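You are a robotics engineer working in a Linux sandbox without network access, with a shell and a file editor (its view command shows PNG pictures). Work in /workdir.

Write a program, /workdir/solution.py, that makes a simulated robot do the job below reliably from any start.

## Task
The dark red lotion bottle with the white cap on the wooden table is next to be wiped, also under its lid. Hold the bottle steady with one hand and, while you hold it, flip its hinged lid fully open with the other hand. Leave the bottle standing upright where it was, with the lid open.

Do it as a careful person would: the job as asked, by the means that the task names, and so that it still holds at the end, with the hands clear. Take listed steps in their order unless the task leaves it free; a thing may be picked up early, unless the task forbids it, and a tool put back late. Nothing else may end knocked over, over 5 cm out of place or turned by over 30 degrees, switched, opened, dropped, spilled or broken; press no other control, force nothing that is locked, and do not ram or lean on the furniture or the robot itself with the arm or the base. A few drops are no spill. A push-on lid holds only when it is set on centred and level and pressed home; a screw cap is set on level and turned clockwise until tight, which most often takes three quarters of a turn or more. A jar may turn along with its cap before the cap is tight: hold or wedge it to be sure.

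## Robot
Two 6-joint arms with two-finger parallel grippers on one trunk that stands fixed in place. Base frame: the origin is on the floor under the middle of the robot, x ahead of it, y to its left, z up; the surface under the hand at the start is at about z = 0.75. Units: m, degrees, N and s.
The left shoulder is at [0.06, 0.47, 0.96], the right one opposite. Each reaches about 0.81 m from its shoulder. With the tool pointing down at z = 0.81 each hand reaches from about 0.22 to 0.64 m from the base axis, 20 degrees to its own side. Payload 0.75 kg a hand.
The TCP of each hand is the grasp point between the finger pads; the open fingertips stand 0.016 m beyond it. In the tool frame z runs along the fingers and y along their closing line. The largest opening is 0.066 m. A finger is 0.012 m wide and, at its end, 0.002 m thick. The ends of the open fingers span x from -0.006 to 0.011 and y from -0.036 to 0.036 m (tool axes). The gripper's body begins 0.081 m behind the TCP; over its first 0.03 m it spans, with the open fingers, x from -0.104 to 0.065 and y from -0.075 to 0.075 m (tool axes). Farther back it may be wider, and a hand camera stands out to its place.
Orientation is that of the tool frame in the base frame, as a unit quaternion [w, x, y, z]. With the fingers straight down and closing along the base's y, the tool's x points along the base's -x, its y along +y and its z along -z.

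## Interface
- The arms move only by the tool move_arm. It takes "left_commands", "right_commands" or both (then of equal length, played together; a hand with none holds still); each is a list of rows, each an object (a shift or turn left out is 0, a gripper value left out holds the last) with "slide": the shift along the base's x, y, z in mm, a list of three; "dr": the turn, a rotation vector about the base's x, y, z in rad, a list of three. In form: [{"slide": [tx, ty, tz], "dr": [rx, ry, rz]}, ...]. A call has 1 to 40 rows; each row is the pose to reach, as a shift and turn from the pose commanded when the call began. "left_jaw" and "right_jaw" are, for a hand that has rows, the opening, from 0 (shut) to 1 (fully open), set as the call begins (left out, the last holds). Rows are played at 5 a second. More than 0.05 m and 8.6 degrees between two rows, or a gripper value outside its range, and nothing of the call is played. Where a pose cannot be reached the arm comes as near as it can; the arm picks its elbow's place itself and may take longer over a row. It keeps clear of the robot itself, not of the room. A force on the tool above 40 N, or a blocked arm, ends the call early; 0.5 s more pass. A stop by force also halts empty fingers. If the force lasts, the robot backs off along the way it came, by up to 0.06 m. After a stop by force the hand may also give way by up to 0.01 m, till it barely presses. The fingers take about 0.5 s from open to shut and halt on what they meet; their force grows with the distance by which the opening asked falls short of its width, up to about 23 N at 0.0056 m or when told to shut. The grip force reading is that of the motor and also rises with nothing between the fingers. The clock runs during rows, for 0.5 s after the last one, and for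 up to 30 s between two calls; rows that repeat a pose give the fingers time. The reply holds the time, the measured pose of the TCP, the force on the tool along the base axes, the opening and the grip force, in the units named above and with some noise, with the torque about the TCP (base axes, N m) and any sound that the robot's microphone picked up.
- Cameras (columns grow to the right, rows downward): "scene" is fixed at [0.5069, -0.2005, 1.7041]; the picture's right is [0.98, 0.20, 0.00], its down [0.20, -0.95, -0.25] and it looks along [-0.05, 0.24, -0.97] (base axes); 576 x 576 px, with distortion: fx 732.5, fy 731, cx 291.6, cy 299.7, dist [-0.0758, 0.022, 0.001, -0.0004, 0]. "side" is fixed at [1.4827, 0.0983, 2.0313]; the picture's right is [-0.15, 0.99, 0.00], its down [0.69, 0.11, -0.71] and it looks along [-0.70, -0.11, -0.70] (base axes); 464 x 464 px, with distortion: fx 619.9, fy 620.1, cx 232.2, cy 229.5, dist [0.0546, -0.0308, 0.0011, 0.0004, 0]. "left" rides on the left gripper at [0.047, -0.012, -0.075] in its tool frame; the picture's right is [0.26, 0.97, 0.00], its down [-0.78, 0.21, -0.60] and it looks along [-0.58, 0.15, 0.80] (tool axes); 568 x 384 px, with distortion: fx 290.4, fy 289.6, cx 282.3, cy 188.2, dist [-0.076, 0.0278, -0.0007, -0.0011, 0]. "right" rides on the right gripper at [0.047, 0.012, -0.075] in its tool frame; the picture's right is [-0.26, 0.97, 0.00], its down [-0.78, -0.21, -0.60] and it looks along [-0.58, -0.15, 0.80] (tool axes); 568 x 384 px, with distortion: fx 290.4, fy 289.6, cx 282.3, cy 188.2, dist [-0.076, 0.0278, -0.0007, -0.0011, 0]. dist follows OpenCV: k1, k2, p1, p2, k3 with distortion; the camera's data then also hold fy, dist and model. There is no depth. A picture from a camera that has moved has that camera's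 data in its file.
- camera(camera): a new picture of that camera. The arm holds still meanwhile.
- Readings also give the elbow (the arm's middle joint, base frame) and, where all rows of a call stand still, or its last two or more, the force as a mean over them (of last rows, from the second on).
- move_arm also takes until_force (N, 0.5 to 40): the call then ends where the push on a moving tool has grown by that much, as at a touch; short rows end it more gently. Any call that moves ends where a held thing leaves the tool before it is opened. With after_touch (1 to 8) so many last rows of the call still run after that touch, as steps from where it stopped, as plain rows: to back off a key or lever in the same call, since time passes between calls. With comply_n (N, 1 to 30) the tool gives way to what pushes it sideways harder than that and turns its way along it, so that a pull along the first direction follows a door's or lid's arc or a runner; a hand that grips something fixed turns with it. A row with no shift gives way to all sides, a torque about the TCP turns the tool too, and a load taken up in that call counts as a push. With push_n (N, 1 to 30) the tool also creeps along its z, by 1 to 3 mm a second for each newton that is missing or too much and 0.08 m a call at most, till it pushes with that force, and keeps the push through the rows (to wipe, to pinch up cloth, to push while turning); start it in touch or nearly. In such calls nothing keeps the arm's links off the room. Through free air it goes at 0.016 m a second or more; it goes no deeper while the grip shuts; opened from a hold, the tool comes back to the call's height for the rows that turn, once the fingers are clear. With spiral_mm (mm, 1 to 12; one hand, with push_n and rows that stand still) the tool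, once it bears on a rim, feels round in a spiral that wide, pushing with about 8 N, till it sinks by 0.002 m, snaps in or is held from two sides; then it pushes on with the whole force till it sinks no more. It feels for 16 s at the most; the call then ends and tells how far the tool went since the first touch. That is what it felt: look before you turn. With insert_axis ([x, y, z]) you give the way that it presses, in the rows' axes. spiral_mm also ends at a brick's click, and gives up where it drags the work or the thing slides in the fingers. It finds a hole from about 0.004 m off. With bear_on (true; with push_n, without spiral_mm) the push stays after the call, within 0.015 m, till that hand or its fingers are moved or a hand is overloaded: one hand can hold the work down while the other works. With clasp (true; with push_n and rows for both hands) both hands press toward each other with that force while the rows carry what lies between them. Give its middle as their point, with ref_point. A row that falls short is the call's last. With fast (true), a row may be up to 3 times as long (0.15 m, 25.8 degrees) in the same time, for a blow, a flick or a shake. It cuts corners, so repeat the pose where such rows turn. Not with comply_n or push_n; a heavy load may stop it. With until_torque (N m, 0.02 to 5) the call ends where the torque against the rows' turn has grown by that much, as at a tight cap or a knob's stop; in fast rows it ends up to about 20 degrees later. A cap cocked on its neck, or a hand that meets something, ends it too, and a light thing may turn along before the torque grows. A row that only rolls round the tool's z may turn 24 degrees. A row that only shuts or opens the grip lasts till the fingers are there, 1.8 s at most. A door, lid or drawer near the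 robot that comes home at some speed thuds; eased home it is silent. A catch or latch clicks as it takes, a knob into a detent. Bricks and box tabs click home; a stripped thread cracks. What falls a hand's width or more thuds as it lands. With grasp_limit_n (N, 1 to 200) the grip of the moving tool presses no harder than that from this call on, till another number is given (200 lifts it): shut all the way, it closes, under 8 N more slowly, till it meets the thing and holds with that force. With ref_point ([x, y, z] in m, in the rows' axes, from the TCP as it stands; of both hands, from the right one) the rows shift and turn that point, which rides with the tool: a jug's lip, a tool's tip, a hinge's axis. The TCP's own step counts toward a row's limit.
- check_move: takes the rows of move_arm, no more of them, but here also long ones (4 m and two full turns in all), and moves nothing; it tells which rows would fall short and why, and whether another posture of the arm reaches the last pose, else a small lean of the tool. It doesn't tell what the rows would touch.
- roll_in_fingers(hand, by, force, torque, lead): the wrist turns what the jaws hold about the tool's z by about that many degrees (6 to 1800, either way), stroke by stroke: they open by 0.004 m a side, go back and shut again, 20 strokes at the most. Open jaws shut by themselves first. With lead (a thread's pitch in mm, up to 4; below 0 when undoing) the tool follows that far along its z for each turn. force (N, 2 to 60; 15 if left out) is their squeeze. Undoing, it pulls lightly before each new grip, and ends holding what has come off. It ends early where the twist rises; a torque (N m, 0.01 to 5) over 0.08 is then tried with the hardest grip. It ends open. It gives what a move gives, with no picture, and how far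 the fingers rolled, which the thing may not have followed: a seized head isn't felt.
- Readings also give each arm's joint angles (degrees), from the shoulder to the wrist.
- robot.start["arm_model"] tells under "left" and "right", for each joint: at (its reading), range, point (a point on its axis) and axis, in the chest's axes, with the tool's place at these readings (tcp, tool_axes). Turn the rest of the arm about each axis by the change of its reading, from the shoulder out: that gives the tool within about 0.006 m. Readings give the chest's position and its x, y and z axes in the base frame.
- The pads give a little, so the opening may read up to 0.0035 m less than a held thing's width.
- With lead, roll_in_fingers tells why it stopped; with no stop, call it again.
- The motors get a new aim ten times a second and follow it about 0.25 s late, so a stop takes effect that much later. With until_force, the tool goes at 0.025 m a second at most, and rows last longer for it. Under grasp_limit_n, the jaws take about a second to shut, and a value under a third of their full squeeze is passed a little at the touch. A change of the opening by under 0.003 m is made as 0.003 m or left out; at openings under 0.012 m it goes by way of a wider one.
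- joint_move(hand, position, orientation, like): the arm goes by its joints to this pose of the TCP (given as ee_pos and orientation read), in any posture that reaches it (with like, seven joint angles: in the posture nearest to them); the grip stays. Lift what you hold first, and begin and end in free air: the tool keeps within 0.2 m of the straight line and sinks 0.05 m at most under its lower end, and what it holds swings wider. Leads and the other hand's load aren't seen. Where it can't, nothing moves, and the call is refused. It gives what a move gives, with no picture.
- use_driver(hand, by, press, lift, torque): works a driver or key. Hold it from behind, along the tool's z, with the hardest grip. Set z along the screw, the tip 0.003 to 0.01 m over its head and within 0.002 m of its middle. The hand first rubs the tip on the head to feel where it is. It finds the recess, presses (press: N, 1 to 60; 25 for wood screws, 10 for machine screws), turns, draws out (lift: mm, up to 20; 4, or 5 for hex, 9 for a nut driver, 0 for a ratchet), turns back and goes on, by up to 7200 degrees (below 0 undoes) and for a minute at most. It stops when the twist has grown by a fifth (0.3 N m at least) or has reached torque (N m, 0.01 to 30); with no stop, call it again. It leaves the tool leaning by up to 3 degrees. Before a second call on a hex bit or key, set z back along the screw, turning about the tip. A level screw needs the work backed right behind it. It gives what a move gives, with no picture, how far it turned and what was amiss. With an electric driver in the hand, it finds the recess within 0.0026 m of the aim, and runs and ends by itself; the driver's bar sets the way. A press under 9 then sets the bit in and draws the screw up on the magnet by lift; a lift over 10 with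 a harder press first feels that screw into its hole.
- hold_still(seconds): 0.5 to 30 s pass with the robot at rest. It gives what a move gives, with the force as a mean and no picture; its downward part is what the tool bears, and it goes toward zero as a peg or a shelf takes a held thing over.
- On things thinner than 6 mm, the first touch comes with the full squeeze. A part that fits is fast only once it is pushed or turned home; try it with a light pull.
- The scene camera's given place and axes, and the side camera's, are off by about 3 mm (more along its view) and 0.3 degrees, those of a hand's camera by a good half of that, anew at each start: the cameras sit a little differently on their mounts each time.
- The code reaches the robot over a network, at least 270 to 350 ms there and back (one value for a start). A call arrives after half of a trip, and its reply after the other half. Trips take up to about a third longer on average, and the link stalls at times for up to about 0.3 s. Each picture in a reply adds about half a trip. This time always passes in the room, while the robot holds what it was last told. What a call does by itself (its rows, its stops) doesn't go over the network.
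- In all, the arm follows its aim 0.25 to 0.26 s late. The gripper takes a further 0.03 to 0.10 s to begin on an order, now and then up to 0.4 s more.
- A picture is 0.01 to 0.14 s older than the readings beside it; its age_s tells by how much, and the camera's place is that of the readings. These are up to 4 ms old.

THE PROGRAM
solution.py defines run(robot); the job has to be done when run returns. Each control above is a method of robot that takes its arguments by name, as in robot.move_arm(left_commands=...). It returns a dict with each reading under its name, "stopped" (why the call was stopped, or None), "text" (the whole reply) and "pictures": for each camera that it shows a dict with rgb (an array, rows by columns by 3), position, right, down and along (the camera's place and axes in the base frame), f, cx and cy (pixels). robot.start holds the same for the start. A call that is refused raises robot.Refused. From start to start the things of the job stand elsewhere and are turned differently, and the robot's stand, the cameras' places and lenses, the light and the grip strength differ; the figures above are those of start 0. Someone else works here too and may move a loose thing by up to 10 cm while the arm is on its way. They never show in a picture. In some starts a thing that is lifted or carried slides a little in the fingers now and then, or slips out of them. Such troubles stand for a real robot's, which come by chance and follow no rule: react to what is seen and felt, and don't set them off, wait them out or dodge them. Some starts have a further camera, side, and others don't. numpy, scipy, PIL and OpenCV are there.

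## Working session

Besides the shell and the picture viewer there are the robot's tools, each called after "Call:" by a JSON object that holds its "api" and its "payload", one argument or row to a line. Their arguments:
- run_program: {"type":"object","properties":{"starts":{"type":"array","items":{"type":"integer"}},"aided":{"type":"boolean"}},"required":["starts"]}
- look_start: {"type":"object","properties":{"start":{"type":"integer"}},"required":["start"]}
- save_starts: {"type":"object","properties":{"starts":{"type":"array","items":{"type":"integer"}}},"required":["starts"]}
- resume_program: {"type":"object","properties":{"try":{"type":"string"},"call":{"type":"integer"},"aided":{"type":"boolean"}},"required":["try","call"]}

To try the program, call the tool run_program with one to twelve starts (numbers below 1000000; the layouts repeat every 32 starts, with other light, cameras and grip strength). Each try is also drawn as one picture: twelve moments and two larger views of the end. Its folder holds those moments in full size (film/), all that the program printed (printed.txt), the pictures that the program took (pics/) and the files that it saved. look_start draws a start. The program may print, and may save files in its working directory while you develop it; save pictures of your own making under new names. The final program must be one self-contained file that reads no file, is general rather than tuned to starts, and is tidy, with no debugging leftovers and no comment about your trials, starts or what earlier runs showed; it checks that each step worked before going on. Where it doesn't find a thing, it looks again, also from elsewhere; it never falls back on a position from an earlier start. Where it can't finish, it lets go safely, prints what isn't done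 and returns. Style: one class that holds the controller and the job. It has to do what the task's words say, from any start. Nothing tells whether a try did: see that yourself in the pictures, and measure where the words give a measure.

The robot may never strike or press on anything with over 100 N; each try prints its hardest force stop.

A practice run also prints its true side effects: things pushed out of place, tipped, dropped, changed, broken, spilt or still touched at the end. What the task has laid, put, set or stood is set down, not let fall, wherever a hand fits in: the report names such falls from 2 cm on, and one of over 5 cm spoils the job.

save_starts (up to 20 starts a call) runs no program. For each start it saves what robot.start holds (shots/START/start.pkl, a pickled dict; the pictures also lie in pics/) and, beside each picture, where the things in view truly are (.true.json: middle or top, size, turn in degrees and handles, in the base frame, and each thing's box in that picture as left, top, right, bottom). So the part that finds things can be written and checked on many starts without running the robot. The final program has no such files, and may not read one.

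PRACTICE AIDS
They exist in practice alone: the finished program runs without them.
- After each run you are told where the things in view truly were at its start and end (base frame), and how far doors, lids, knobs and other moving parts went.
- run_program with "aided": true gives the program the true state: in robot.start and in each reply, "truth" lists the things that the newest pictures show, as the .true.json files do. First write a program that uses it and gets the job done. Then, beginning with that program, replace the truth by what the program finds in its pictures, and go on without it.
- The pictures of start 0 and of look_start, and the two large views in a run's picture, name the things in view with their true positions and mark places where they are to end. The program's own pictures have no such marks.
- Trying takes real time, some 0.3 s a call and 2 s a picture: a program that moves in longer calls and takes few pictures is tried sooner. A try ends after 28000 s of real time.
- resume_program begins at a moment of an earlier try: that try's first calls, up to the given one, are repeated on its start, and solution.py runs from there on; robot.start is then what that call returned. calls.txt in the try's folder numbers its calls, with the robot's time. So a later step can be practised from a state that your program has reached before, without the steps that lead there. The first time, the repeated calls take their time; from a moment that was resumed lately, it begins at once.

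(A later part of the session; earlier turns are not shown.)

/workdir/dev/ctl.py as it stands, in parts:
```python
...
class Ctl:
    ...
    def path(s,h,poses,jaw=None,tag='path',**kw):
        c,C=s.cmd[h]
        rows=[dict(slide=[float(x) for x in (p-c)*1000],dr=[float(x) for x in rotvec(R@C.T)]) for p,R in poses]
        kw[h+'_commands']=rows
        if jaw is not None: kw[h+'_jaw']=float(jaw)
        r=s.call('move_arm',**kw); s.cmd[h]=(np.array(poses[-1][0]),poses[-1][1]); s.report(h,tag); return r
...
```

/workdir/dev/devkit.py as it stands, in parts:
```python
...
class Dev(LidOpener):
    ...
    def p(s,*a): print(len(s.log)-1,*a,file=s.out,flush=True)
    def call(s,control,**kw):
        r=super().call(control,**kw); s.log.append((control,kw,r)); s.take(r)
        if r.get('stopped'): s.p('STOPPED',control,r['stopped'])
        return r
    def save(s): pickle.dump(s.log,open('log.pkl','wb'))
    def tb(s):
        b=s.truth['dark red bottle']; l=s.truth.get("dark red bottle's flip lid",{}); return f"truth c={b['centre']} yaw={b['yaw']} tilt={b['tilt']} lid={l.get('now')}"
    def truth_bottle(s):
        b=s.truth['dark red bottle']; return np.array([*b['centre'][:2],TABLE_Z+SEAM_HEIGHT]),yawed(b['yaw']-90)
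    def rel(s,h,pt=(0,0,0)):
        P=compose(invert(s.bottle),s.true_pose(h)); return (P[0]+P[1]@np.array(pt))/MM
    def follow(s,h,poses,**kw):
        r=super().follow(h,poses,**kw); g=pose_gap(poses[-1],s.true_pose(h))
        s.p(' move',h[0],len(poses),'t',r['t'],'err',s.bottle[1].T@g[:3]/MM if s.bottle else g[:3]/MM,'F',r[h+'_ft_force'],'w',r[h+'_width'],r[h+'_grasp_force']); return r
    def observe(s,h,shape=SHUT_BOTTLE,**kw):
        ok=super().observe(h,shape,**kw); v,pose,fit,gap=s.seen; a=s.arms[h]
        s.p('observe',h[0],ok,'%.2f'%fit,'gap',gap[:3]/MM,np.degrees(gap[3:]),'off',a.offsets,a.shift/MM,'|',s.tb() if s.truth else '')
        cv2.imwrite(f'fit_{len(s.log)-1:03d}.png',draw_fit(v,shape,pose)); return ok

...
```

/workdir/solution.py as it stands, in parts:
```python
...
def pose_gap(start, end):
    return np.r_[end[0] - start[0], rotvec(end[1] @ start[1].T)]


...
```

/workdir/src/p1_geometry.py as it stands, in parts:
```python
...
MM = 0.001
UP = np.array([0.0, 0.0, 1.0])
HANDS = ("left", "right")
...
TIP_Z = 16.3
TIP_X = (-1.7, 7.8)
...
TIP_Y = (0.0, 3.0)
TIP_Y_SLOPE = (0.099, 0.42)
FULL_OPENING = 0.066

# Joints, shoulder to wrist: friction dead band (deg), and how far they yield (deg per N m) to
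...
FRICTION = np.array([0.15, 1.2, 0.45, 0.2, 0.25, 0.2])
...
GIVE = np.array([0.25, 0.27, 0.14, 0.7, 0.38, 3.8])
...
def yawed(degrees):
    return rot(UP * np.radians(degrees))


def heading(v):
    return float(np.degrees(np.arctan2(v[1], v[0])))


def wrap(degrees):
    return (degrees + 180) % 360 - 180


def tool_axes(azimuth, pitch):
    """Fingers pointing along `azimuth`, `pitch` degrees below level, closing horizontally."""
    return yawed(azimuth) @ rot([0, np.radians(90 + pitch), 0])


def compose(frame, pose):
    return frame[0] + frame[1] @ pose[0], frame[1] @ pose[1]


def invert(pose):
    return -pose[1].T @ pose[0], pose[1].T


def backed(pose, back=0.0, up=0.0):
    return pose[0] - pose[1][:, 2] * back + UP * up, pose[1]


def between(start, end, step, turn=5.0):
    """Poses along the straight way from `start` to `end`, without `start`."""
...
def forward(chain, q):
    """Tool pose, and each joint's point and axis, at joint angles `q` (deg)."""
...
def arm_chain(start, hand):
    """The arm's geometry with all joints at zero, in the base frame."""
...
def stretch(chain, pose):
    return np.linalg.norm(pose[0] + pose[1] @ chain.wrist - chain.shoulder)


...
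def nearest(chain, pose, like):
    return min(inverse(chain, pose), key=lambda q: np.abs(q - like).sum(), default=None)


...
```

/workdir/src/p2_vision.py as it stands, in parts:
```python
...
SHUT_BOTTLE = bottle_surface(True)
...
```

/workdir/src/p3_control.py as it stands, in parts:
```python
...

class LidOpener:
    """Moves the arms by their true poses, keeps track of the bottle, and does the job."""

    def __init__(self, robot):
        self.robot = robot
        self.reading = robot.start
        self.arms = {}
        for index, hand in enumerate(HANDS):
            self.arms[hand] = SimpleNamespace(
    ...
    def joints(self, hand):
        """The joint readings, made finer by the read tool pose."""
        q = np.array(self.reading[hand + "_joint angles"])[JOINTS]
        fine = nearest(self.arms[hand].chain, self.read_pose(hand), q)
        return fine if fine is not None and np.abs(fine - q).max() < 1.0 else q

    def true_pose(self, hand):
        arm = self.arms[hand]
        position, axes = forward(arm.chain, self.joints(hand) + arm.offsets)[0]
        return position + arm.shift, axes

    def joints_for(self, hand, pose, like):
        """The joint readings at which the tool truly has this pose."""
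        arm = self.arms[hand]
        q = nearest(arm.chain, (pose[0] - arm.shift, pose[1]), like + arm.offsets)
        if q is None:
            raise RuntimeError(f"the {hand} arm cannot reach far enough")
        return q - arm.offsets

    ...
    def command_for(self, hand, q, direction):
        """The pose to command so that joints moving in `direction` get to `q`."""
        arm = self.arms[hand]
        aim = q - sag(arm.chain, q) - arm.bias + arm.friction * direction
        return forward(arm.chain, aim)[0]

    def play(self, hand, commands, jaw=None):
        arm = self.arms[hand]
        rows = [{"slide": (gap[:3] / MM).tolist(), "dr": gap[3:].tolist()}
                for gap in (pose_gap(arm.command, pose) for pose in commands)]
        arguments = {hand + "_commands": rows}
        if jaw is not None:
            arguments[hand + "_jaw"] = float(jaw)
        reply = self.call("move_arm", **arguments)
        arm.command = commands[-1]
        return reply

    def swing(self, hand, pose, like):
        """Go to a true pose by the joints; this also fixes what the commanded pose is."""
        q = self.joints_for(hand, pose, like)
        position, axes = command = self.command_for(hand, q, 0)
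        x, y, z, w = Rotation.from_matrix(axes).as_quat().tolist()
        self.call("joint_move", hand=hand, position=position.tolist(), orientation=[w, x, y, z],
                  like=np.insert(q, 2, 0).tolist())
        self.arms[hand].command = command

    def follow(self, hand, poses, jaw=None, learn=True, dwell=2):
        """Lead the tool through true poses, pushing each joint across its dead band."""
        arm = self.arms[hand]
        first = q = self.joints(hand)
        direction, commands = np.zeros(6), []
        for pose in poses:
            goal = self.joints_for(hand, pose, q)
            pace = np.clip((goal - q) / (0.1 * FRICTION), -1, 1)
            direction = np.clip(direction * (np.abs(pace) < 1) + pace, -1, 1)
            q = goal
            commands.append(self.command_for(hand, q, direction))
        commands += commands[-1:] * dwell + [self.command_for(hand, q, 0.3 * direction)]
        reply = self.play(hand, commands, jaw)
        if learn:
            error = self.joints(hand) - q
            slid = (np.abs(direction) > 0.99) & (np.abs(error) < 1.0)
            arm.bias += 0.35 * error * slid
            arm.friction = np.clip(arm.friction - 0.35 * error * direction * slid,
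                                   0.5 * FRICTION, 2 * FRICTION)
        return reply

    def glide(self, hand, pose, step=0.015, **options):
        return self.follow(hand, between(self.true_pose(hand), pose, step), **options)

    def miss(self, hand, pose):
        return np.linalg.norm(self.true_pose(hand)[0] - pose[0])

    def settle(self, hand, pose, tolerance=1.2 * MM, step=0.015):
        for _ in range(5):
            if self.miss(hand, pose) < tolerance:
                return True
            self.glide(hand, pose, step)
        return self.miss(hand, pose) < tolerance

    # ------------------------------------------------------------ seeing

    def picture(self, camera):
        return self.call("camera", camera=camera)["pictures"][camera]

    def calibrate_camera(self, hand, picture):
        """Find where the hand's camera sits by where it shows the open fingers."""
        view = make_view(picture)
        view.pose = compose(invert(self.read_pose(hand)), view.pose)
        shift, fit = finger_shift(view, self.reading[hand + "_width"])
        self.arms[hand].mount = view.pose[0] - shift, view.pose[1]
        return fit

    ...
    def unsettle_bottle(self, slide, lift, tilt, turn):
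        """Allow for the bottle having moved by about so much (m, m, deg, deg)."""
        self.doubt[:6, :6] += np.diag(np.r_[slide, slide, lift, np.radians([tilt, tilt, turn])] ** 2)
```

```bash
cd /workdir && python3 - <<'EOF'
s=open('src/p3_control.py').read()
s=s.replace('''class LidOpener:''','''class Setback(Exception):
    """A step did not work out."""


class LidOpener:''')
s=s.replace('raise RuntimeError(f"the {hand} arm cannot reach far enough")','raise Setback(f"the {hand} arm cannot reach far enough")')
a=s.index('    def play(self'); b=s.index('    def swing(self')
s=s[:a]+'''    def play(self, commands, **jaws):
        """Send lists of command poses, by hand; gaps too wide for one row are bridged."""
        origins = {hand: self.arms[hand].command for hand in commands}
        rows = {hand: [pose for a, b in zip([origins[hand]] + poses, poses)
                       for pose in between(a, b, 0.045, 8.0)] for hand, poses in commands.items()}
        length = max(map(len, rows.values()))
        for first in range(0, length, 40):
            arguments = {}
            for hand, poses in rows.items():
                part = (poses + poses[-1:] * length)[first:min(first + 40, length)]
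                gaps = [pose_gap(self.arms[hand].command, pose) for pose in part]
                arguments[hand + "_commands"] = [
                    {"slide": (gap[:3] / MM).tolist(), "dr": gap[3:].tolist()} for gap in gaps]
                self.arms[hand].command = part[-1]
            stopped = self.call("move_arm", **arguments, **jaws)["stopped"]
            if stopped:
                raise Setback(f"a move was stopped: {stopped}")

    def set_jaws(self, hand, opening):
        self.play({hand: [self.arms[hand].command] * 6}, **{hand + "_jaw": float(opening)})

    def press(self, loads):
        """Make hands push with a force (N) at a point while their joints stay at given angles."""
        commands = {}
        for hand, (q, point, force) in loads.items():
            arm = self.arms[hand]
            _, points, axes = forward(arm.chain, q + arm.offsets)
            lead = GIVE * (np.cross(axes, point - arm.shift - points) @ force)
            goal = self.command_for(hand, q + lead, np.clip(lead / FRICTION, -1, 1))
            ramp = between(arm.command, goal, 0.012)
            commands[hand] = ramp + [goal] * 3
        self.play(commands)

'''+s[b:]
s=s.replace('def follow(self, hand, poses, jaw=None, learn=True, dwell=2):','def follow(self, hand, poses, learn=True):')
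s=s.replace('''        first = q = self.joints(hand)
''','''        q = self.joints(hand)
''')
s=s.replace('''commands[-1:] * dwell + [''','''commands[-1:] * 2 + [''')
s=s.replace('''        reply = self.play(hand, commands, jaw)
''','''        self.play({hand: commands})
''').replace('''                                   0.5 * FRICTION, 2 * FRICTION)
        return reply
''','''                                   0.5 * FRICTION, 2 * FRICTION)
''')
a=s.index('    def glide(self'); b=s.index('    def miss(self')
s=s[:a]+'''    def glide(self, hand, *stations, step=0.015, learn=True):
        """Go in straight lines through true poses."""
        legs = zip((self.true_pose(hand),) + stations, stations)
        self.follow(hand, [pose for a, b in legs for pose in between(a, b, step)], learn)

'''+s[b:]
a=s.index('    def settle(self'); b=s.index('    # ------------------------------------------------------------ seeing')
s=s[:a]+'''    def settle(self, hand, pose, step=0.015):
        for _ in range(4):
            self.glide(hand, pose, step=step)
            if self.miss(hand, pose) < 1.5 * MM:
                return
        if self.miss(hand, pose) > 4 * MM:
            raise Setback(f"the {hand} hand does not get to its place")

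'''+s[b:]
s=s.replace('''    def swing(self, hand, pose, like):
        """Go to a true pose by the joints; this also fixes what the commanded pose is."""
        q = self.joints_for(hand, pose, like)
''','''    def swing(self, hand, pose):
        """Go to a true pose by the joints; this also fixes what the commanded pose is."""
        q = self.joints_for(hand, pose, np.zeros(6))
''')
open('src/p3_control.py','w').write(s)
EOF
cat > src/p2b_plan.py <<'EOF'
# ---------------------------------------------------------------- who holds and who opens, and how

def upright(pose):
    return pose[0], yawed(heading(pose[1][:, 0]))


def grip_pose(bottle, way):
    """The holder on the bottle's shoulder, pointing `way` degrees from the tab's direction."""
    height = -38 * MM if way % 180 == 0 else -44 * MM
    return compose(upright(bottle), (UP * height, tool_axes(way, 6)))


def tip_pose(bottle, slant, x, z, pitch=4):
    """The opener, `slant` degrees off facing the tab, with its shut tips' top edge at x, z (mm)."""
    axes = tool_axes(180 + slant, pitch)
    x = x + TIP_Y[1] * abs(np.sin(np.radians(slant)))
    return compose(upright(bottle), (np.array([x, 0, z]) * MM - axes @ TIP, axes))


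def strain(chain, poses):
    """How hard the poses are for an arm: nothing well within its reach, infinite beyond it."""
    longest = max(stretch(chain, pose) for pose in poses)
    if longest > LONGEST_STRETCH:
        return np.inf
    for pose in poses:
        q = nearest(chain, pose, np.zeros(6))
        if np.any(q < chain.limits[:, 0] + 10) or np.any(q > chain.limits[:, 1] - 10):
            return np.inf
    return (max(0.0, longest - LONGEST_STRETCH + 0.04) / 0.04) ** 2


def work_places(bottle):
    """Where the bottle could stand while it is opened, each with the bother of getting it there."""
    inward = EASY_SPOT - bottle[0][:2]
    distance = np.linalg.norm(inward)
    for shift in np.r_[np.arange(0, distance, 0.03), distance]:
        for turn in range(-70, 71, 10):
            bother = 0.7 * bool(shift or turn) + shift / 0.1 + abs(turn) / 70
            position = bottle[0] + np.r_[inward, 0] * shift / max(distance, MM)
            yield bother, (position, yawed(turn) @ bottle[1])


def plan_opening(chains, bottle):
    """The easiest way to hold and open the bottle, or None if there is none from where it is."""
    best = SimpleNamespace(cost=np.inf)
    for holder, opener, side in (("left", "right", 1), ("right", "left", -1)):
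        for way, slants in ((90 * side, range(0, 46, 5)), (0, range(0, -46, -5))):
            grip = grip_pose(bottle, way)
            taking = strain(chains[holder], [grip, backed(grip, LOOK_BACK)]) + 0.2 * (way == 0)
            for bother, place in sorted(work_places(bottle), key=lambda item: item[0]):
                if taking + bother >= best.cost:
                    break
                holding = taking + bother + strain(chains[holder], [grip_pose(place, way)])
                for slant in side * np.array(slants):
                    cost = holding + (slant / 40) ** 2
                    if cost < best.cost:
                        cost += strain(chains[opener], [tip_pose(place, slant, *station)
                                                        for station in (SWEEP[0], SWEEP[-1])])
                    if cost < best.cost:
                        best = SimpleNamespace(cost=cost, holder=holder, opener=opener, way=way,
                                               slant=slant, place=place, carry=bother > 0)
    return best if best.cost < np.inf else None


EOF
python3 - <<'EOF'
s=open('/workdir/src/p1_geometry.py').read()
s=s.replace('''FULL_OPENING = 0.066
''','''TIP = np.array([TIP_X[0], 0.0, TIP_Z]) * MM
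FULL_OPENING = 0.066

# The opener's way that tips the unlatched lid over to its stop: x and z (mm) and pitch (deg).
SWEEP = [(16, 4, 4), (14, 12, 8), (6, 15, 12), (0, 19, 15), (-12, 23, 15), (-29, 24, 15),
         (-30, 13, 15)]
LOOK_BACK = 0.11
LONGEST_STRETCH = 0.572
EASY_SPOT = np.array([0.50, 0.0])
''')
open('/workdir/src/p1_geometry.py','w').write(s)
EOF
cat > dev/mk.sh <<'EOF'
#!/bin/sh
cd /workdir; cat src/p*.py dev/devkit.py "$@" > solution.py; python3 -c "import solution"
EOF
LC_ALL=C ls src; sed -i 's/cat src\/p\*.py/cat $(LC_ALL=C ls src\/p*.py)/' dev/mk.sh; dev/mk.sh
cat > dev/pl.py <<'EOF'
import sys,pickle,json,time; sys.path.insert(0,'.')
from solution import *
for n in range(32):
    st=pickle.load(open(f'shots/{n}/start.pkl','rb')); ch={h:arm_chain(st,h) for h in HANDS}
    tr=json.load(open(f'shots/{n}/pics/000_scene.true.json')); tr=tr if isinstance(tr,list) else tr['things']
    b=[t for t in tr if t['name']=='dark red bottle'][0]
    B=np.array([*b['centre'][:2],.907]),yawed(b['yaw']-90); t0=time.time(); p=plan_opening(ch,B)
    if p is None: print(n,'NONE'); continue
    t=heading(B[1][:,0]); t2=heading(p.place[1][:,0])
    print(n,b['centre'][:2],'t %4.0f'%t,p.holder,'way',p.way,'slant',p.slant,'turn %.0f shift %.0f'%(wrap(t2-t),np.linalg.norm(p.place[0]-B[0])/MM),'az %.0f %.0f'%(wrap(t2+p.way),wrap(t2+180+p.slant)),'str %.3f %.3f %.3f'%(stretch(ch[p.holder],grip_pose(B,p.way)),stretch(ch[p.holder],grip_pose(p.place,p.way)),stretch(ch[p.opener],tip_pose(p.place,p.slant,*SWEEP[-1]))),'cost %.2f'%p.cost,'%.1fs'%(time.time()-t0),ch['left'].shoulder.round(3))
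EOF
python3 dev/pl.py
```

```text
p1_geometry.py
p2_vision.py
p2b_plan.py
p3_control.py
0 [0.612, -0.094] t   19 right way 0 slant 15 turn 70 shift 90 az 89 -76 str 0.484 0.539 0.545 cost 3.08 0.1s [ 0.1  0.5  1.0]
1 [0.491, 0.064] t  -77 left way 0 slant -20 turn 0 shift 0 az -77 83 str 0.446 0.446 0.534 cost 0.45 0.0s [ 0.1  0.5  1.0]
2 [0.495, 0.068] t   32 right way 0 slant 40 turn 0 shift 0 az 32 -108 str 0.513 0.513 0.524 cost 1.42 0.0s [ 0.1  0.5  1.0]
3 [0.476, -0.046] t  -75 left way 0 slant 0 turn 0 shift 0 az -75 105 str 0.493 0.493 0.526 cost 0.20 0.0s [ 0.1  0.5  1.0]
4 NONE
5 [0.522, 0.131] t  -94 left way 90 slant 0 turn -20 shift 60 az -24 66 str 0.426 0.424 0.536 cost 1.59 0.0s [ 0.1  0.5  1.0]
6 [0.467, 0.087] t -103 left way 90 slant 0 turn 0 shift 0 az -13 77 str 0.407 0.407 0.530 cost 0.00 0.0s [ 0.1  0.5  1.0]
7 [0.615, -0.072] t   72 right way 0 slant 20 turn 10 shift 90 az 82 -78 str 0.541 0.520 0.536 cost 2.25 0.0s [ 0.1  0.5  1.0]
8 [0.569, 0.035] t   61 right way 0 slant 35 turn 0 shift 0 az 61 -84 str 0.534 0.534 0.536 cost 0.99 0.0s [ 0.1  0.5  1.0]
9 [0.55, -0.018] t  161 right way -90 slant 0 turn 0 shift 0 az 71 -19 str 0.507 0.507 0.536 cost 0.01 0.0s [ 0.1  0.5  1.0]
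10 [0.482, 0.112] t -169 left way 90 slant 25 turn 0 shift 0 az -79 36 str 0.424 0.424 0.543 cost 0.47 0.0s [ 0.1  0.5  1.0]
11 [0.488, 0.011] t   56 right way 0 slant 20 turn 0 shift 0 az 56 -104 str 0.453 0.453 0.541 cost 0.55 0.0s [ 0.1  0.5  1.0]
12 NONE
13 [0.515, -0.031] t -128 left way 90 slant 0 turn 0 shift 0 az -38 52 str 0.488 0.488 0.456 cost 0.00 0.0s [ 0.1  0.5  1.0]
14 [0.525, -0.04] t  -34 left way 0 slant -10 turn -40 shift 0 az -74 96 str 0.504 0.524 0.540 cost 1.58 0.0s [ 0.1  0.5  1.0]
15 [0.571, -0.008] t  136 right way -90 slant 0 turn 0 shift 0 az 46 -44 str 0.497 0.497 0.521 cost 0.00 0.0s [ 0.1  0.5  1.0]
16 [0.541, 0.015] t  -61 left way 0 slant -35 turn 0 shift 0 az -61 84 str 0.482 0.482 0.538 cost 0.99 0.0s [ 0.1  0.5  1.0]
17 [0.464, 0.093] t  -62 left way 0 slant -30 turn 0 shift 0 az -62 88 str 0.377 0.377 0.539 cost 0.80 0.0s [ 0.1  0.5  1.0]
18 [0.507, -0.001] t   38 right way 0 slant 10 turn 40 shift 0 az 78 -92 str 0.458 0.495 0.534 cost 1.54 0.0s [ 0.1  0.5  1.0]
19 [0.537, -0.009] t  -24 left way 0 slant -20 turn -50 shift 0 az -74 86 str 0.501 0.516 0.534 cost 1.87 0.0s [ 0.1  0.5  1.0]
20 [0.525, -0.031] t  -76 left way 0 slant -10 turn 0 shift 0 az -76 94 str 0.523 0.523 0.539 cost 0.29 0.0s [ 0.1  0.5  1.0]
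21 [0.507, 0.074] t -101 left way 0 slant -10 turn 0 shift 0 az -101 69 str 0.530 0.530 0.534 cost 0.27 0.0s [ 0.1  0.5  1.0]
22 [0.518, 0.045] t  -45 left way 0 slant -15 turn -40 shift 0 az -85 80 str 0.432 0.501 0.539 cost 1.64 0.0s [ 0.1  0.5  1.0]
23 [0.545, 0.014] t  -10 left way 0 slant -20 turn -70 shift 0 az -80 80 str 0.516 0.525 0.540 cost 2.19 0.0s [ 0.1  0.5  1.0]
24 NONE
25 [0.528, 0.085] t  -55 left way 0 slant -10 turn -40 shift 30 az -95 75 str 0.424 0.527 0.540 cost 1.87 0.0s [ 0.1  0.5  1.0]
26 [0.463, 0.093] t -174 left way 90 slant 20 turn 0 shift 0 az -84 26 str 0.429 0.429 0.534 cost 0.25 0.0s [ 0.1  0.5  1.0]
27 [0.526, -0.017] t   55 right way 0 slant 35 turn 0 shift 0 az 55 -90 str 0.462 0.462 0.542 cost 1.03 0.0s [ 0.1  0.5  1.0]
28 [0.547, 0.101] t  -62 left way 0 slant -10 turn -30 shift 60 az -92 78 str 0.445 0.525 0.541 cost 2.04 0.0s [ 0.1  0.5  1.0]
29 [0.492, -0.069] t  102 right way -90 slant 0 turn 0 shift 0 az 12 -78 str 0.438 0.438 0.537 cost 0.02 0.0s [ 0.1  0.5  1.0]
30 [0.615, -0.088] t    7 right way 0 slant 25 turn 70 shift 90 az 77 -78 str 0.511 0.506 0.543 cost 3.27 0.1s [ 0.1  0.5  1.0]
31 [0.61, -0.096] t   93 right way -90 slant 0 turn 20 shift 90 az 23 -67 str 0.512 0.471 0.536 cost 1.90 0.0s [ 0.1  0.5  1.0]
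```

```bash
cd /workdir && python3 - <<'EOF'
s=open('src/p2b_plan.py').read()
a=s.index('def strain'); b=s.index('def work_places')
s=s[:a]+'''def strain(arm, poses, reserve):
    """How hard the poses are for an arm that has to keep `reserve` degrees at its shoulder:
    nothing well within its reach, infinite beyond it."""
    room = np.inf
    for position, axes in poses:
        pose = position - arm.shift, axes
        if stretch(arm.chain, pose) > LONGEST_STRETCH:
            return np.inf
        q = nearest(arm.chain, pose, np.zeros(6)) - arm.offsets
        room = min(room, np.abs(arm.chain.limits.T - q).min() - reserve)
    return np.inf if room < 0 else (max(0.0, 7 - room) / 7) ** 2


'''+s[b:]
s=s.replace('def plan_opening(chains, bottle)','def plan_opening(arms, bottle)')
s=s.replace('strain(chains[holder], [grip, backed(grip, LOOK_BACK)])','strain(arms[holder], [grip, backed(grip, LOOK_BACK)], 3)')
s=s.replace('strain(chains[holder], [grip_pose(place, way)])','strain(arms[holder], [grip_pose(place, way)], 7)')
s=s.replace('''strain(chains[opener], [tip_pose(place, slant, *station)
                                                        for station in (SWEEP[0], SWEEP[-1])])''','''strain(arms[opener], [tip_pose(place, slant, *station)
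                                                      for station in (SWEEP[0], SWEEP[-1])], 6)''')
s=s.replace('tool_axes(way, 6)','tool_axes(way, 10)')
open('src/p2b_plan.py','w').write(s)
s=open('dev/pl.py').read()
s=s.replace('plan_opening(ch,B)','plan_opening({h:SimpleNamespace(chain=ch[h],shift=0,offsets=0) for h in HANDS},B)').replace(",ch['left'].shoulder.round(3)",",'q2',np.array([nearest(ch[a],P,np.zeros(6))[1] for a,P in((p.holder,grip_pose(B,p.way)),(p.holder,grip_pose(p.place,p.way)),(p.opener,tip_pose(p.place,p.slant,*SWEEP[0])),(p.opener,tip_pose(p.place,p.slant,*SWEEP[-1])))]).round()")
open('dev/pl.py','w').write(s)
EOF
sed -i 's/LONGEST_STRETCH = 0.572/LONGEST_STRETCH = 0.58/' src/p1_geometry.py; dev/mk.sh; python3 dev/pl.py
```

```text
0 [0.612, -0.094] t   19 right way 0 slant 25 turn 60 shift 60 az 79 -76 str 0.484 0.521 0.571 cost 2.77 0.0s q2 [ 49.0  55.0  57.0  58.0]
1 [0.491, 0.064] t  -77 left way 0 slant -10 turn 0 shift 0 az -77 93 str 0.446 0.446 0.561 cost 0.26 0.0s q2 [ 44.0  44.0  56.0  55.0]
2 [0.495, 0.068] t   32 right way 0 slant 40 turn 0 shift 0 az 32 -108 str 0.513 0.513 0.524 cost 1.23 0.0s q2 [ 53.0  53.0  58.0  47.0]
3 [0.476, -0.046] t  -75 left way 0 slant 0 turn 0 shift 0 az -75 105 str 0.493 0.493 0.526 cost 0.20 0.0s q2 [ 50.0  50.0  52.0  48.0]
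4 [0.563, -0.085] t -135 left way 90 slant 0 turn 0 shift 0 az -45 45 str 0.556 0.556 0.457 cost 0.83 0.0s q2 [ 62.0  62.0  37.0  36.0]
5 [0.522, 0.131] t  -94 left way 0 slant -25 turn 0 shift 0 az -94 61 str 0.500 0.500 0.576 cost 0.70 0.0s q2 [ 51.0  51.0  55.0  59.0]
6 [0.467, 0.087] t -103 left way 90 slant 0 turn 0 shift 0 az -13 77 str 0.406 0.406 0.530 cost 0.00 0.0s q2 [ 40.0  40.0  47.0  49.0]
7 [0.615, -0.072] t   72 right way 0 slant 20 turn 10 shift 60 az 82 -78 str 0.540 0.535 0.566 cost 1.91 0.0s q2 [ 58.0  57.0  56.0  57.0]
8 [0.569, 0.035] t   61 right way 0 slant 30 turn 0 shift 0 az 61 -89 str 0.534 0.534 0.552 cost 0.84 0.0s q2 [ 57.0  57.0  59.0  53.0]
9 [0.55, -0.018] t  161 right way -90 slant 0 turn 0 shift 0 az 71 -19 str 0.506 0.506 0.536 cost 0.00 0.0s q2 [ 53.0  53.0  48.0  50.0]
10 [0.482, 0.112] t -169 left way 90 slant 10 turn 0 shift 0 az -79 21 str 0.423 0.423 0.573 cost 0.12 0.0s q2 [ 42.0  42.0  56.0  59.0]
11 [0.488, 0.011] t   56 right way 0 slant 20 turn 0 shift 0 az 56 -104 str 0.453 0.453 0.541 cost 0.45 0.0s q2 [ 45.0  45.0  57.0  51.0]
12 [0.542, 0.086] t  161 right way -90 slant 0 turn 0 shift 30 az 71 -19 str 0.562 0.534 0.463 cost 1.29 0.0s q2 [ 63.0  58.0  38.0  37.0]
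13 [0.515, -0.031] t -128 left way 90 slant 0 turn 0 shift 0 az -38 52 str 0.488 0.488 0.456 cost 0.00 0.0s q2 [ 50.0  50.0  36.0  36.0]
14 [0.525, -0.04] t  -34 left way 0 slant -5 turn -40 shift 0 az -74 101 str 0.504 0.524 0.558 cost 1.51 0.0s q2 [ 52.0  55.0  58.0  55.0]
15 [0.571, -0.008] t  136 right way -90 slant 0 turn 0 shift 0 az 46 -44 str 0.497 0.497 0.521 cost 0.00 0.0s q2 [ 51.0  51.0  44.0  47.0]
16 [0.541, 0.015] t  -61 left way 0 slant -30 turn 0 shift 0 az -61 89 str 0.482 0.482 0.553 cost 0.78 0.0s q2 [ 49.0  49.0  58.0  53.0]
17 [0.464, 0.093] t  -62 left way 0 slant -20 turn 0 shift 0 az -62 98 str 0.376 0.376 0.567 cost 0.54 0.0s q2 [ 36.0  36.0  59.0  57.0]
18 [0.507, -0.001] t   38 right way 0 slant 45 turn 0 shift 0 az 38 -97 str 0.458 0.458 0.531 cost 1.47 0.0s q2 [ 45.0  45.0  57.0  49.0]
19 [0.537, -0.009] t  -24 left way 0 slant -15 turn -50 shift 0 az -74 91 str 0.501 0.516 0.550 cost 1.75 0.0s q2 [ 51.0  54.0  55.0  53.0]
20 [0.525, -0.031] t  -76 left way 0 slant -5 turn 0 shift 0 az -76 99 str 0.523 0.523 0.556 cost 0.22 0.0s q2 [ 55.0  55.0  57.0  54.0]
21 [0.507, 0.074] t -101 left way 90 slant 0 turn 0 shift 0 az -11 79 str 0.444 0.444 0.553 cost 0.00 0.0s q2 [ 44.0  44.0  51.0  54.0]
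22 [0.518, 0.045] t  -45 left way 0 slant -15 turn -30 shift 0 az -75 90 str 0.432 0.473 0.561 cost 1.47 0.0s q2 [ 42.0  47.0  57.0  55.0]
23 [0.545, 0.014] t  -10 left way 0 slant -10 turn -70 shift 0 az -80 90 str 0.516 0.525 0.568 cost 1.98 0.0s q2 [ 54.0  55.0  58.0  57.0]
24 [0.54, 0.055] t  172 left way 90 slant 10 turn 10 shift 0 az -88 12 str 0.556 0.525 0.571 cost 1.02 0.0s q2 [ 62.0  56.0  57.0  58.0]
25 [0.528, 0.085] t  -55 left way 0 slant -45 turn 0 shift 0 az -55 80 str 0.424 0.424 0.558 cost 1.49 0.0s q2 [ 41.0  41.0  58.0  55.0]
26 [0.463, 0.093] t -174 left way 90 slant 10 turn 0 shift 0 az -84 16 str 0.428 0.428 0.559 cost 0.06 0.0s q2 [ 43.0  43.0  55.0  55.0]
27 [0.526, -0.017] t   55 right way 0 slant 30 turn 0 shift 0 az 55 -95 str 0.462 0.462 0.557 cost 0.95 0.0s q2 [ 46.0  46.0  60.0  54.0]
28 [0.547, 0.101] t  -62 left way 0 slant -45 turn 0 shift 0 az -62 73 str 0.444 0.444 0.572 cost 1.59 0.0s q2 [ 44.0  44.0  59.0  58.0]
29 [0.492, -0.069] t  102 right way -90 slant 0 turn 0 shift 0 az 12 -78 str 0.437 0.437 0.537 cost 0.00 0.0s q2 [ 44.0  44.0  48.0  50.0]
30 [0.615, -0.088] t    7 right way 0 slant 25 turn 70 shift 60 az 77 -78 str 0.511 0.519 0.573 cost 2.94 0.1s q2 [ 53.0  54.0  58.0  59.0]
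31 [0.61, -0.096] t   93 right way -90 slant 0 turn 20 shift 60 az 23 -67 str 0.511 0.471 0.566 cost 1.59 0.0s q2 [ 54.0  48.0  52.0  57.0]
```

```bash
cd /workdir && cat > src/p4_job.py <<'EOF'
    # ------------------------------------------------------------ holding

    def park(self, hand):
        side = 1 if hand == "left" else -1
        self.swing(hand, (np.array([0.3, 0.3 * side, 1.1]), tool_axes(-30 * side, 80)))

    def come_down(self, hand, pose):
        """Bring a parked hand down to `pose` from above."""
        self.swing(hand, backed(pose, up=1.04 - pose[0][2]))
        self.glide(hand, pose, step=0.02)

    def relax(self, hand):
        self.play({hand: [self.command_for(hand, self.joints(hand), 0)] * 3})

    def withdraw(self, hand):
        away = backed(self.true_pose(hand), 0.08)
        self.glide(hand, away, backed(away, 0.02, 1.04 - away[0][2]), learn=False)
        self.park(hand)

    def require_sight(self, hand, shape=SHUT_BOTTLE):
        if not self.observe(hand, shape):
            raise Setback(f"the {hand} camera does not show the bottle where it should be")

    def take_hold(self, hand, way):
        self.come_down(hand, backed(grip_pose(self.bottle, way), LOOK_BACK))
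        for back in (0.07, 0.045):
            self.require_sight(hand)
            self.glide(hand, backed(grip_pose(self.bottle, way), back), step=0.01)
        self.require_sight(hand)
        self.settle(hand, grip_pose(self.bottle, way), step=0.008)
        self.set_jaws(hand, 0)
        self.unsettle_bottle(2 * MM, 0.5 * MM, 1, 3)
        self.stand(hand)

    def stand(self, hand):
        """Keep the held bottle lightly pressed on the table."""
        self.press({hand: (self.joints(hand), self.bottle[0], -3 * UP)})

    def carry(self, hand, place):
        """Lift the held bottle just off the table and stand it at `place`."""
        hold = compose(invert(self.bottle), self.true_pose(hand))
        there = compose(place, hold)
        self.glide(hand, backed(self.true_pose(hand), up=6 * MM), backed(there, up=6 * MM), there,
                   step=0.006, learn=False)
        self.stand(hand)
        self.bottle = compose(self.true_pose(hand), invert(hold))
        self.unsettle_bottle(2 * MM, 2 * MM, 1.5, 3)

    def let_go(self, hand):
        self.relax(hand)
        self.set_jaws(hand, 1)
        self.withdraw(hand)

    # ------------------------------------------------------------ opening

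    def tip(self, hand):
        """The top edge of the shut fingertips in the bottle's frame, in mm."""
        position, axes = compose(invert(upright(self.bottle)), self.true_pose(hand))
        return (position + axes @ TIP) / MM

    def unlatch(self, plan):
        """Hook the fingertips under the tab and lift ever harder while the holder bears down."""
        holder, opener = plan.holder, plan.opener
        self.settle(opener, tip_pose(self.bottle, plan.slant, 18, -7), step=0.008)
        self.glide(opener, tip_pose(self.bottle, plan.slant, 7, -6), step=0.004, learn=False)
        holding, height = self.joints(holder), self.true_pose(holder)[0][2]
        hooked = self.joints_for(opener, tip_pose(self.bottle, plan.slant, 7, 0), self.joints(opener))
        tab = self.bottle[0] + 0.013 * self.bottle[1][:, 0]
        for force in np.arange(3, 32, 2.0):
            self.press({opener: (hooked, tab, force * UP),
                        holder: (holding, self.bottle[0], -(force + 3) * UP)})
            self.note(plan, force)
            if self.tip(opener)[2] > 12 or abs(self.true_pose(holder)[0][2] - height) > 10 * MM:
                break
        self.stand(holder)

    def tip_over(self, plan):
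        """Follow the unlatched lid round its hinge and lay it against its stop."""
        clear = tip_pose(self.bottle, plan.slant, 26, self.tip(plan.opener)[2])
        self.glide(plan.opener, clear, tip_pose(self.bottle, plan.slant, 26, 4), step=0.01, learn=False)
        for station in (SWEEP[:5], SWEEP[5:], [(-24, 36, 15)]):
            self.glide(plan.opener, *[tip_pose(self.bottle, plan.slant, *s) for s in station], step=0.006, learn=False)
            self.note(plan, 'sweep')
        self.glide(plan.opener, tip_pose(self.bottle, plan.slant, 30, 36, 10), learn=False)

    def open_lid(self, plan):
        hand = plan.opener
        self.come_down(hand, tip_pose(self.bottle, plan.slant, 12, 2) and backed(tip_pose(self.bottle, plan.slant, 12, 2), 0.10))
        self.require_sight(hand)
        self.glide(hand, backed(tip_pose(self.bottle, plan.slant, 12, 2), 0.05), step=0.01)
        self.require_sight(hand)
        self.set_jaws(hand, 0)
        self.unlatch(plan)
        self.picture(plan.holder); self.picture('scene')
        self.tip_over(plan)
        self.glide(hand, backed(tip_pose(self.bottle, plan.slant, 12, 12), 0.05))
        self.set_jaws(hand, 1)
        self.picture(hand); self.picture(plan.holder); self.picture('scene')
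        self.withdraw(hand)
EOF
python3 - <<'EOF'
s=open('/workdir/dev/devkit.py').read()
s=s[:s.index('GIVE=')]
s=s.replace('''    def follow(s,h,poses,**kw):
        r=super().follow(h,poses,**kw); g''','''    def note(s,plan,*a):
        h,H=plan.opener,plan.holder; s.picture(H); s.p(*a,'tip',s.tip(h),s.reading[h+'_ft_force'],'holder',s.rel(H),s.reading[H+'_ft_force'],s.reading[H+'_width'],s.tb())
    def follow(s,h,poses,*a):
        super().follow(h,poses,*a); r=s.reading; g''').replace("r[h+'_grasp_force']); return r","r[h+'_grasp_force'])")
open('/workdir/dev/devkit.py','w').write(s)
EOF
cat > dev/x4.py <<'EOF'
def run(robot):
    s=Dev(robot)
    try:
        st=robot.start; s.bottle=home=s.truth_bottle(); s.unsettle_bottle(.002,.001,.1,1)
        for a in HANDS: s.calibrate_camera(a,st['pictures'][a]); s.park(a)
        s.picture('scene')
        plan=plan_opening(s.arms,s.bottle); s.p('plan',plan.holder,plan.way,plan.slant,plan.carry)
        H=plan.holder; s.take_hold(H,plan.way); s.observe(H); s.p('grip',s.reading[H+'_width'],s.reading[H+'_grasp_force'],s.rel(H))
        if plan.carry: s.carry(H,plan.place); s.observe(H); s.p('carried',s.reading[H+'_width'],s.rel(H),plan.place[0]/MM,heading(plan.place[1][:,0])+90)
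        s.open_lid(plan)
        if plan.carry: s.carry(H,home); s.picture(H); s.p('back',s.tb())
        s.let_go(H); s.picture('scene'); s.p('end',s.tb())
    except Setback as e: s.p('SETBACK',e)
    finally: s.save()
EOF
dev/mk.sh dev/x4.py
```

```text
(no output)
```

Call:
{"api": "run_program", "payload": {
  "starts": [28,23,4,30],
  "aided": true
}}

```text
start 28: the program ran to its end; ended at 63 s after 36 calls; force stops 1, the hardest at 40 N; side effects: red bottle is still touched; red bottle/flip is still touched; picture: runs/010_start28/film.png
truly, at the start (base frame, m): dark red bottle middle [0.547, 0.101, 0.83], turned 28.0 degrees; dark red bottle's flip lid middle [0.547, 0.101, 0.912], turned to -0.0 degrees (shut 0.0, open 150.0)
truly, at the end (base frame, m): dark red bottle middle [0.545, 0.102, 0.83], turned 28.0 degrees; dark red bottle's flip lid middle [0.545, 0.104, 0.913], turned to -0.0 degrees (shut 0.0, open 150.0); dark green bottle middle [0.673, 0.191, 0.77], turned 166.0 degrees; lilac bottle middle [0.741, 0.175, 0.767], turned -14.0 degrees; dark green bottle's flip lid middle [0.694, 0.271, 0.77], turned to -0.0 degrees (shut 0.0, open 150.0); lilac bottle's flip lid middle [0.76, 0.248, 0.767], turned to -0.0 degrees (shut 0.0, open 150.0)
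truly, parts that move: dark red bottle's flip lid turns from 0 (shut) to 150 (open) degrees: -0 at the start, -0 to 0.5 on the way, -0 at the end; dark green bottle's flip lid turns from 0 (shut) to 150 (open) degrees: -0 at the start, -0 to -0 on the way, -0 at the end; lilac bottle's flip lid turns from 0 (shut) to 150 (open) degrees: -0 at the start, -0 to -0 on the way, -0 at the end; beige bottle's flip lid turns from 0 (shut) to 150 (open) degrees: -0 at the start, -0 to -0 on the way, -0 at the end

start 23: the program ran to its end; ended at 77 s after 47 calls; force stops 0; side effects: red bottle was pushed out of place; red bottle is still touched; red bottle/flip is still touched; picture: runs/010_start23/film.png
truly, at the start (base frame, m): dark red bottle middle [0.545, 0.014, 0.83], turned 80.0 degrees; dark red bottle's flip lid middle [0.545, 0.014, 0.912], turned to -0.0 degrees (shut 0.0, open 150.0); dark green bottle middle [0.673, 0.141, 0.77], turned 166.0 degrees
truly, at the end (base frame, m): dark red bottle middle [0.548, 0.016, 0.83], turned 10.0 degrees; dark red bottle's flip lid middle [0.548, 0.016, 0.912], turned to -0.0 degrees (shut 0.0, open 150.0); dark green bottle middle [0.673, 0.141, 0.77], turned 166.0 degrees; lilac bottle middle [0.741, 0.125, 0.767], turned -14.0 degrees; dark green bottle's flip lid middle [0.694, 0.221, 0.77], turned to -0.0 degrees (shut 0.0, open 150.0); used wet wipe middle [0.885, 0.267, 0.759], its own corners [[0.836, 0.285, 0.765], [0.854, 0.275, 0.765], [0.86, 0.285, 0.751], [0.837, 0.296, 0.753]], 11% lying open
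truly, parts that move: dark red bottle's flip lid turns from 0 (shut) to 150 (open) degrees: -0 at the start, -0 to 0.7 on the way, -0 at the end; dark green bottle's flip lid turns from 0 (shut) to 150 (open) degrees: -0 at the start, -0 to -0 on the way, -0 at the end; lilac bottle's flip lid turns from 0 (shut) to 150 (open) degrees: -0 at the start, -0 to -0 on the way, -0 at the end; beige bottle's flip lid turns from 0 (shut) to 150 (open) degrees: -0 at the start, -0 to -0 on the way, -0 at the end

start 4: the program ran to its end; ended at 67 s after 47 calls; force stops 1, the hardest at 40 N; side effects: red bottle is still touched; picture: runs/010_start4/film.png
truly, at the start (base frame, m): dark red bottle middle [0.563, -0.085, 0.83], turned -45.0 degrees; dark red bottle's flip lid middle [0.563, -0.085, 0.912], turned to -0.0 degrees (shut 0.0, open 150.0); dark green bottle middle [0.673, 0.141, 0.77], turned 166.0 degrees
truly, at the end (base frame, m): dark red bottle middle [0.563, -0.082, 0.83], turned -44.0 degrees; dark red bottle's flip lid middle [0.581, -0.064, 0.909], turned to 150.0 degrees (shut 0.0, open 150.0); dark green bottle middle [0.673, 0.141, 0.77], turned 166.0 degrees; lilac bottle middle [0.741, 0.125, 0.767], turned -14.0 degrees; dark green bottle's flip lid middle [0.694, 0.221, 0.77], turned to -0.0 degrees (shut 0.0, open 150.0); lilac bottle's flip lid middle [0.76, 0.198, 0.767], turned to -0.0 degrees (shut 0.0, open 150.0); small trash bin middle [0.63, -0.5, 0.831], turned -60.0 degrees
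truly, parts that move: dark red bottle's flip lid turns from 0 (shut) to 150 (open) degrees: -0 at the start, -0 to 150 on the way, 150 at the end; dark green bottle's flip lid turns from 0 (shut) to 150 (open) degrees: -0 at the start, -0 to -0 on the way, -0 at the end; lilac bottle's flip lid turns from 0 (shut) to 150 (open) degrees: -0 at the start, -0 to -0 on the way, -0 at the end; beige bottle's flip lid turns from 0 (shut) to 150 (open) degrees: -0 at the start, -0 to -0 on the way, -0 at the end

start 30: the program ran to its end; ended at 124 s after 67 calls; force stops 0; side effects: none; picture: runs/010_start30/film.png
truly, at the start (base frame, m): dark red bottle middle [0.615, -0.088, 0.83], turned 97.0 degrees; dark red bottle's flip lid middle [0.615, -0.088, 0.912], turned to -0.0 degrees (shut 0.0, open 150.0); dark green bottle middle [0.673, 0.141, 0.77], turned 166.0 degrees
truly, at the end (base frame, m): dark red bottle middle [0.615, -0.091, 0.83], turned 97.0 degrees; dark red bottle's flip lid middle [0.59, -0.094, 0.909], turned to 150.0 degrees (shut 0.0, open 150.0)
truly, parts that move: dark red bottle's flip lid turns from 0 (shut) to 150 (open) degrees: -0 at the start, -0 to 150 on the way, 150 at the end; dark green bottle's flip lid turns from 0 (shut) to 150 (open) degrees: -0 at the start, -0 to -0 on the way, -0 at the end; lilac bottle's flip lid turns from 0 (shut) to 150 (open) degrees: -0 at the start, -0 to -0 on the way, -0 at the end; beige bottle's flip lid turns from 0 (shut) to 150 (open) degrees: -0 at the start, -0 to -0 on the way, -0 at the end
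```

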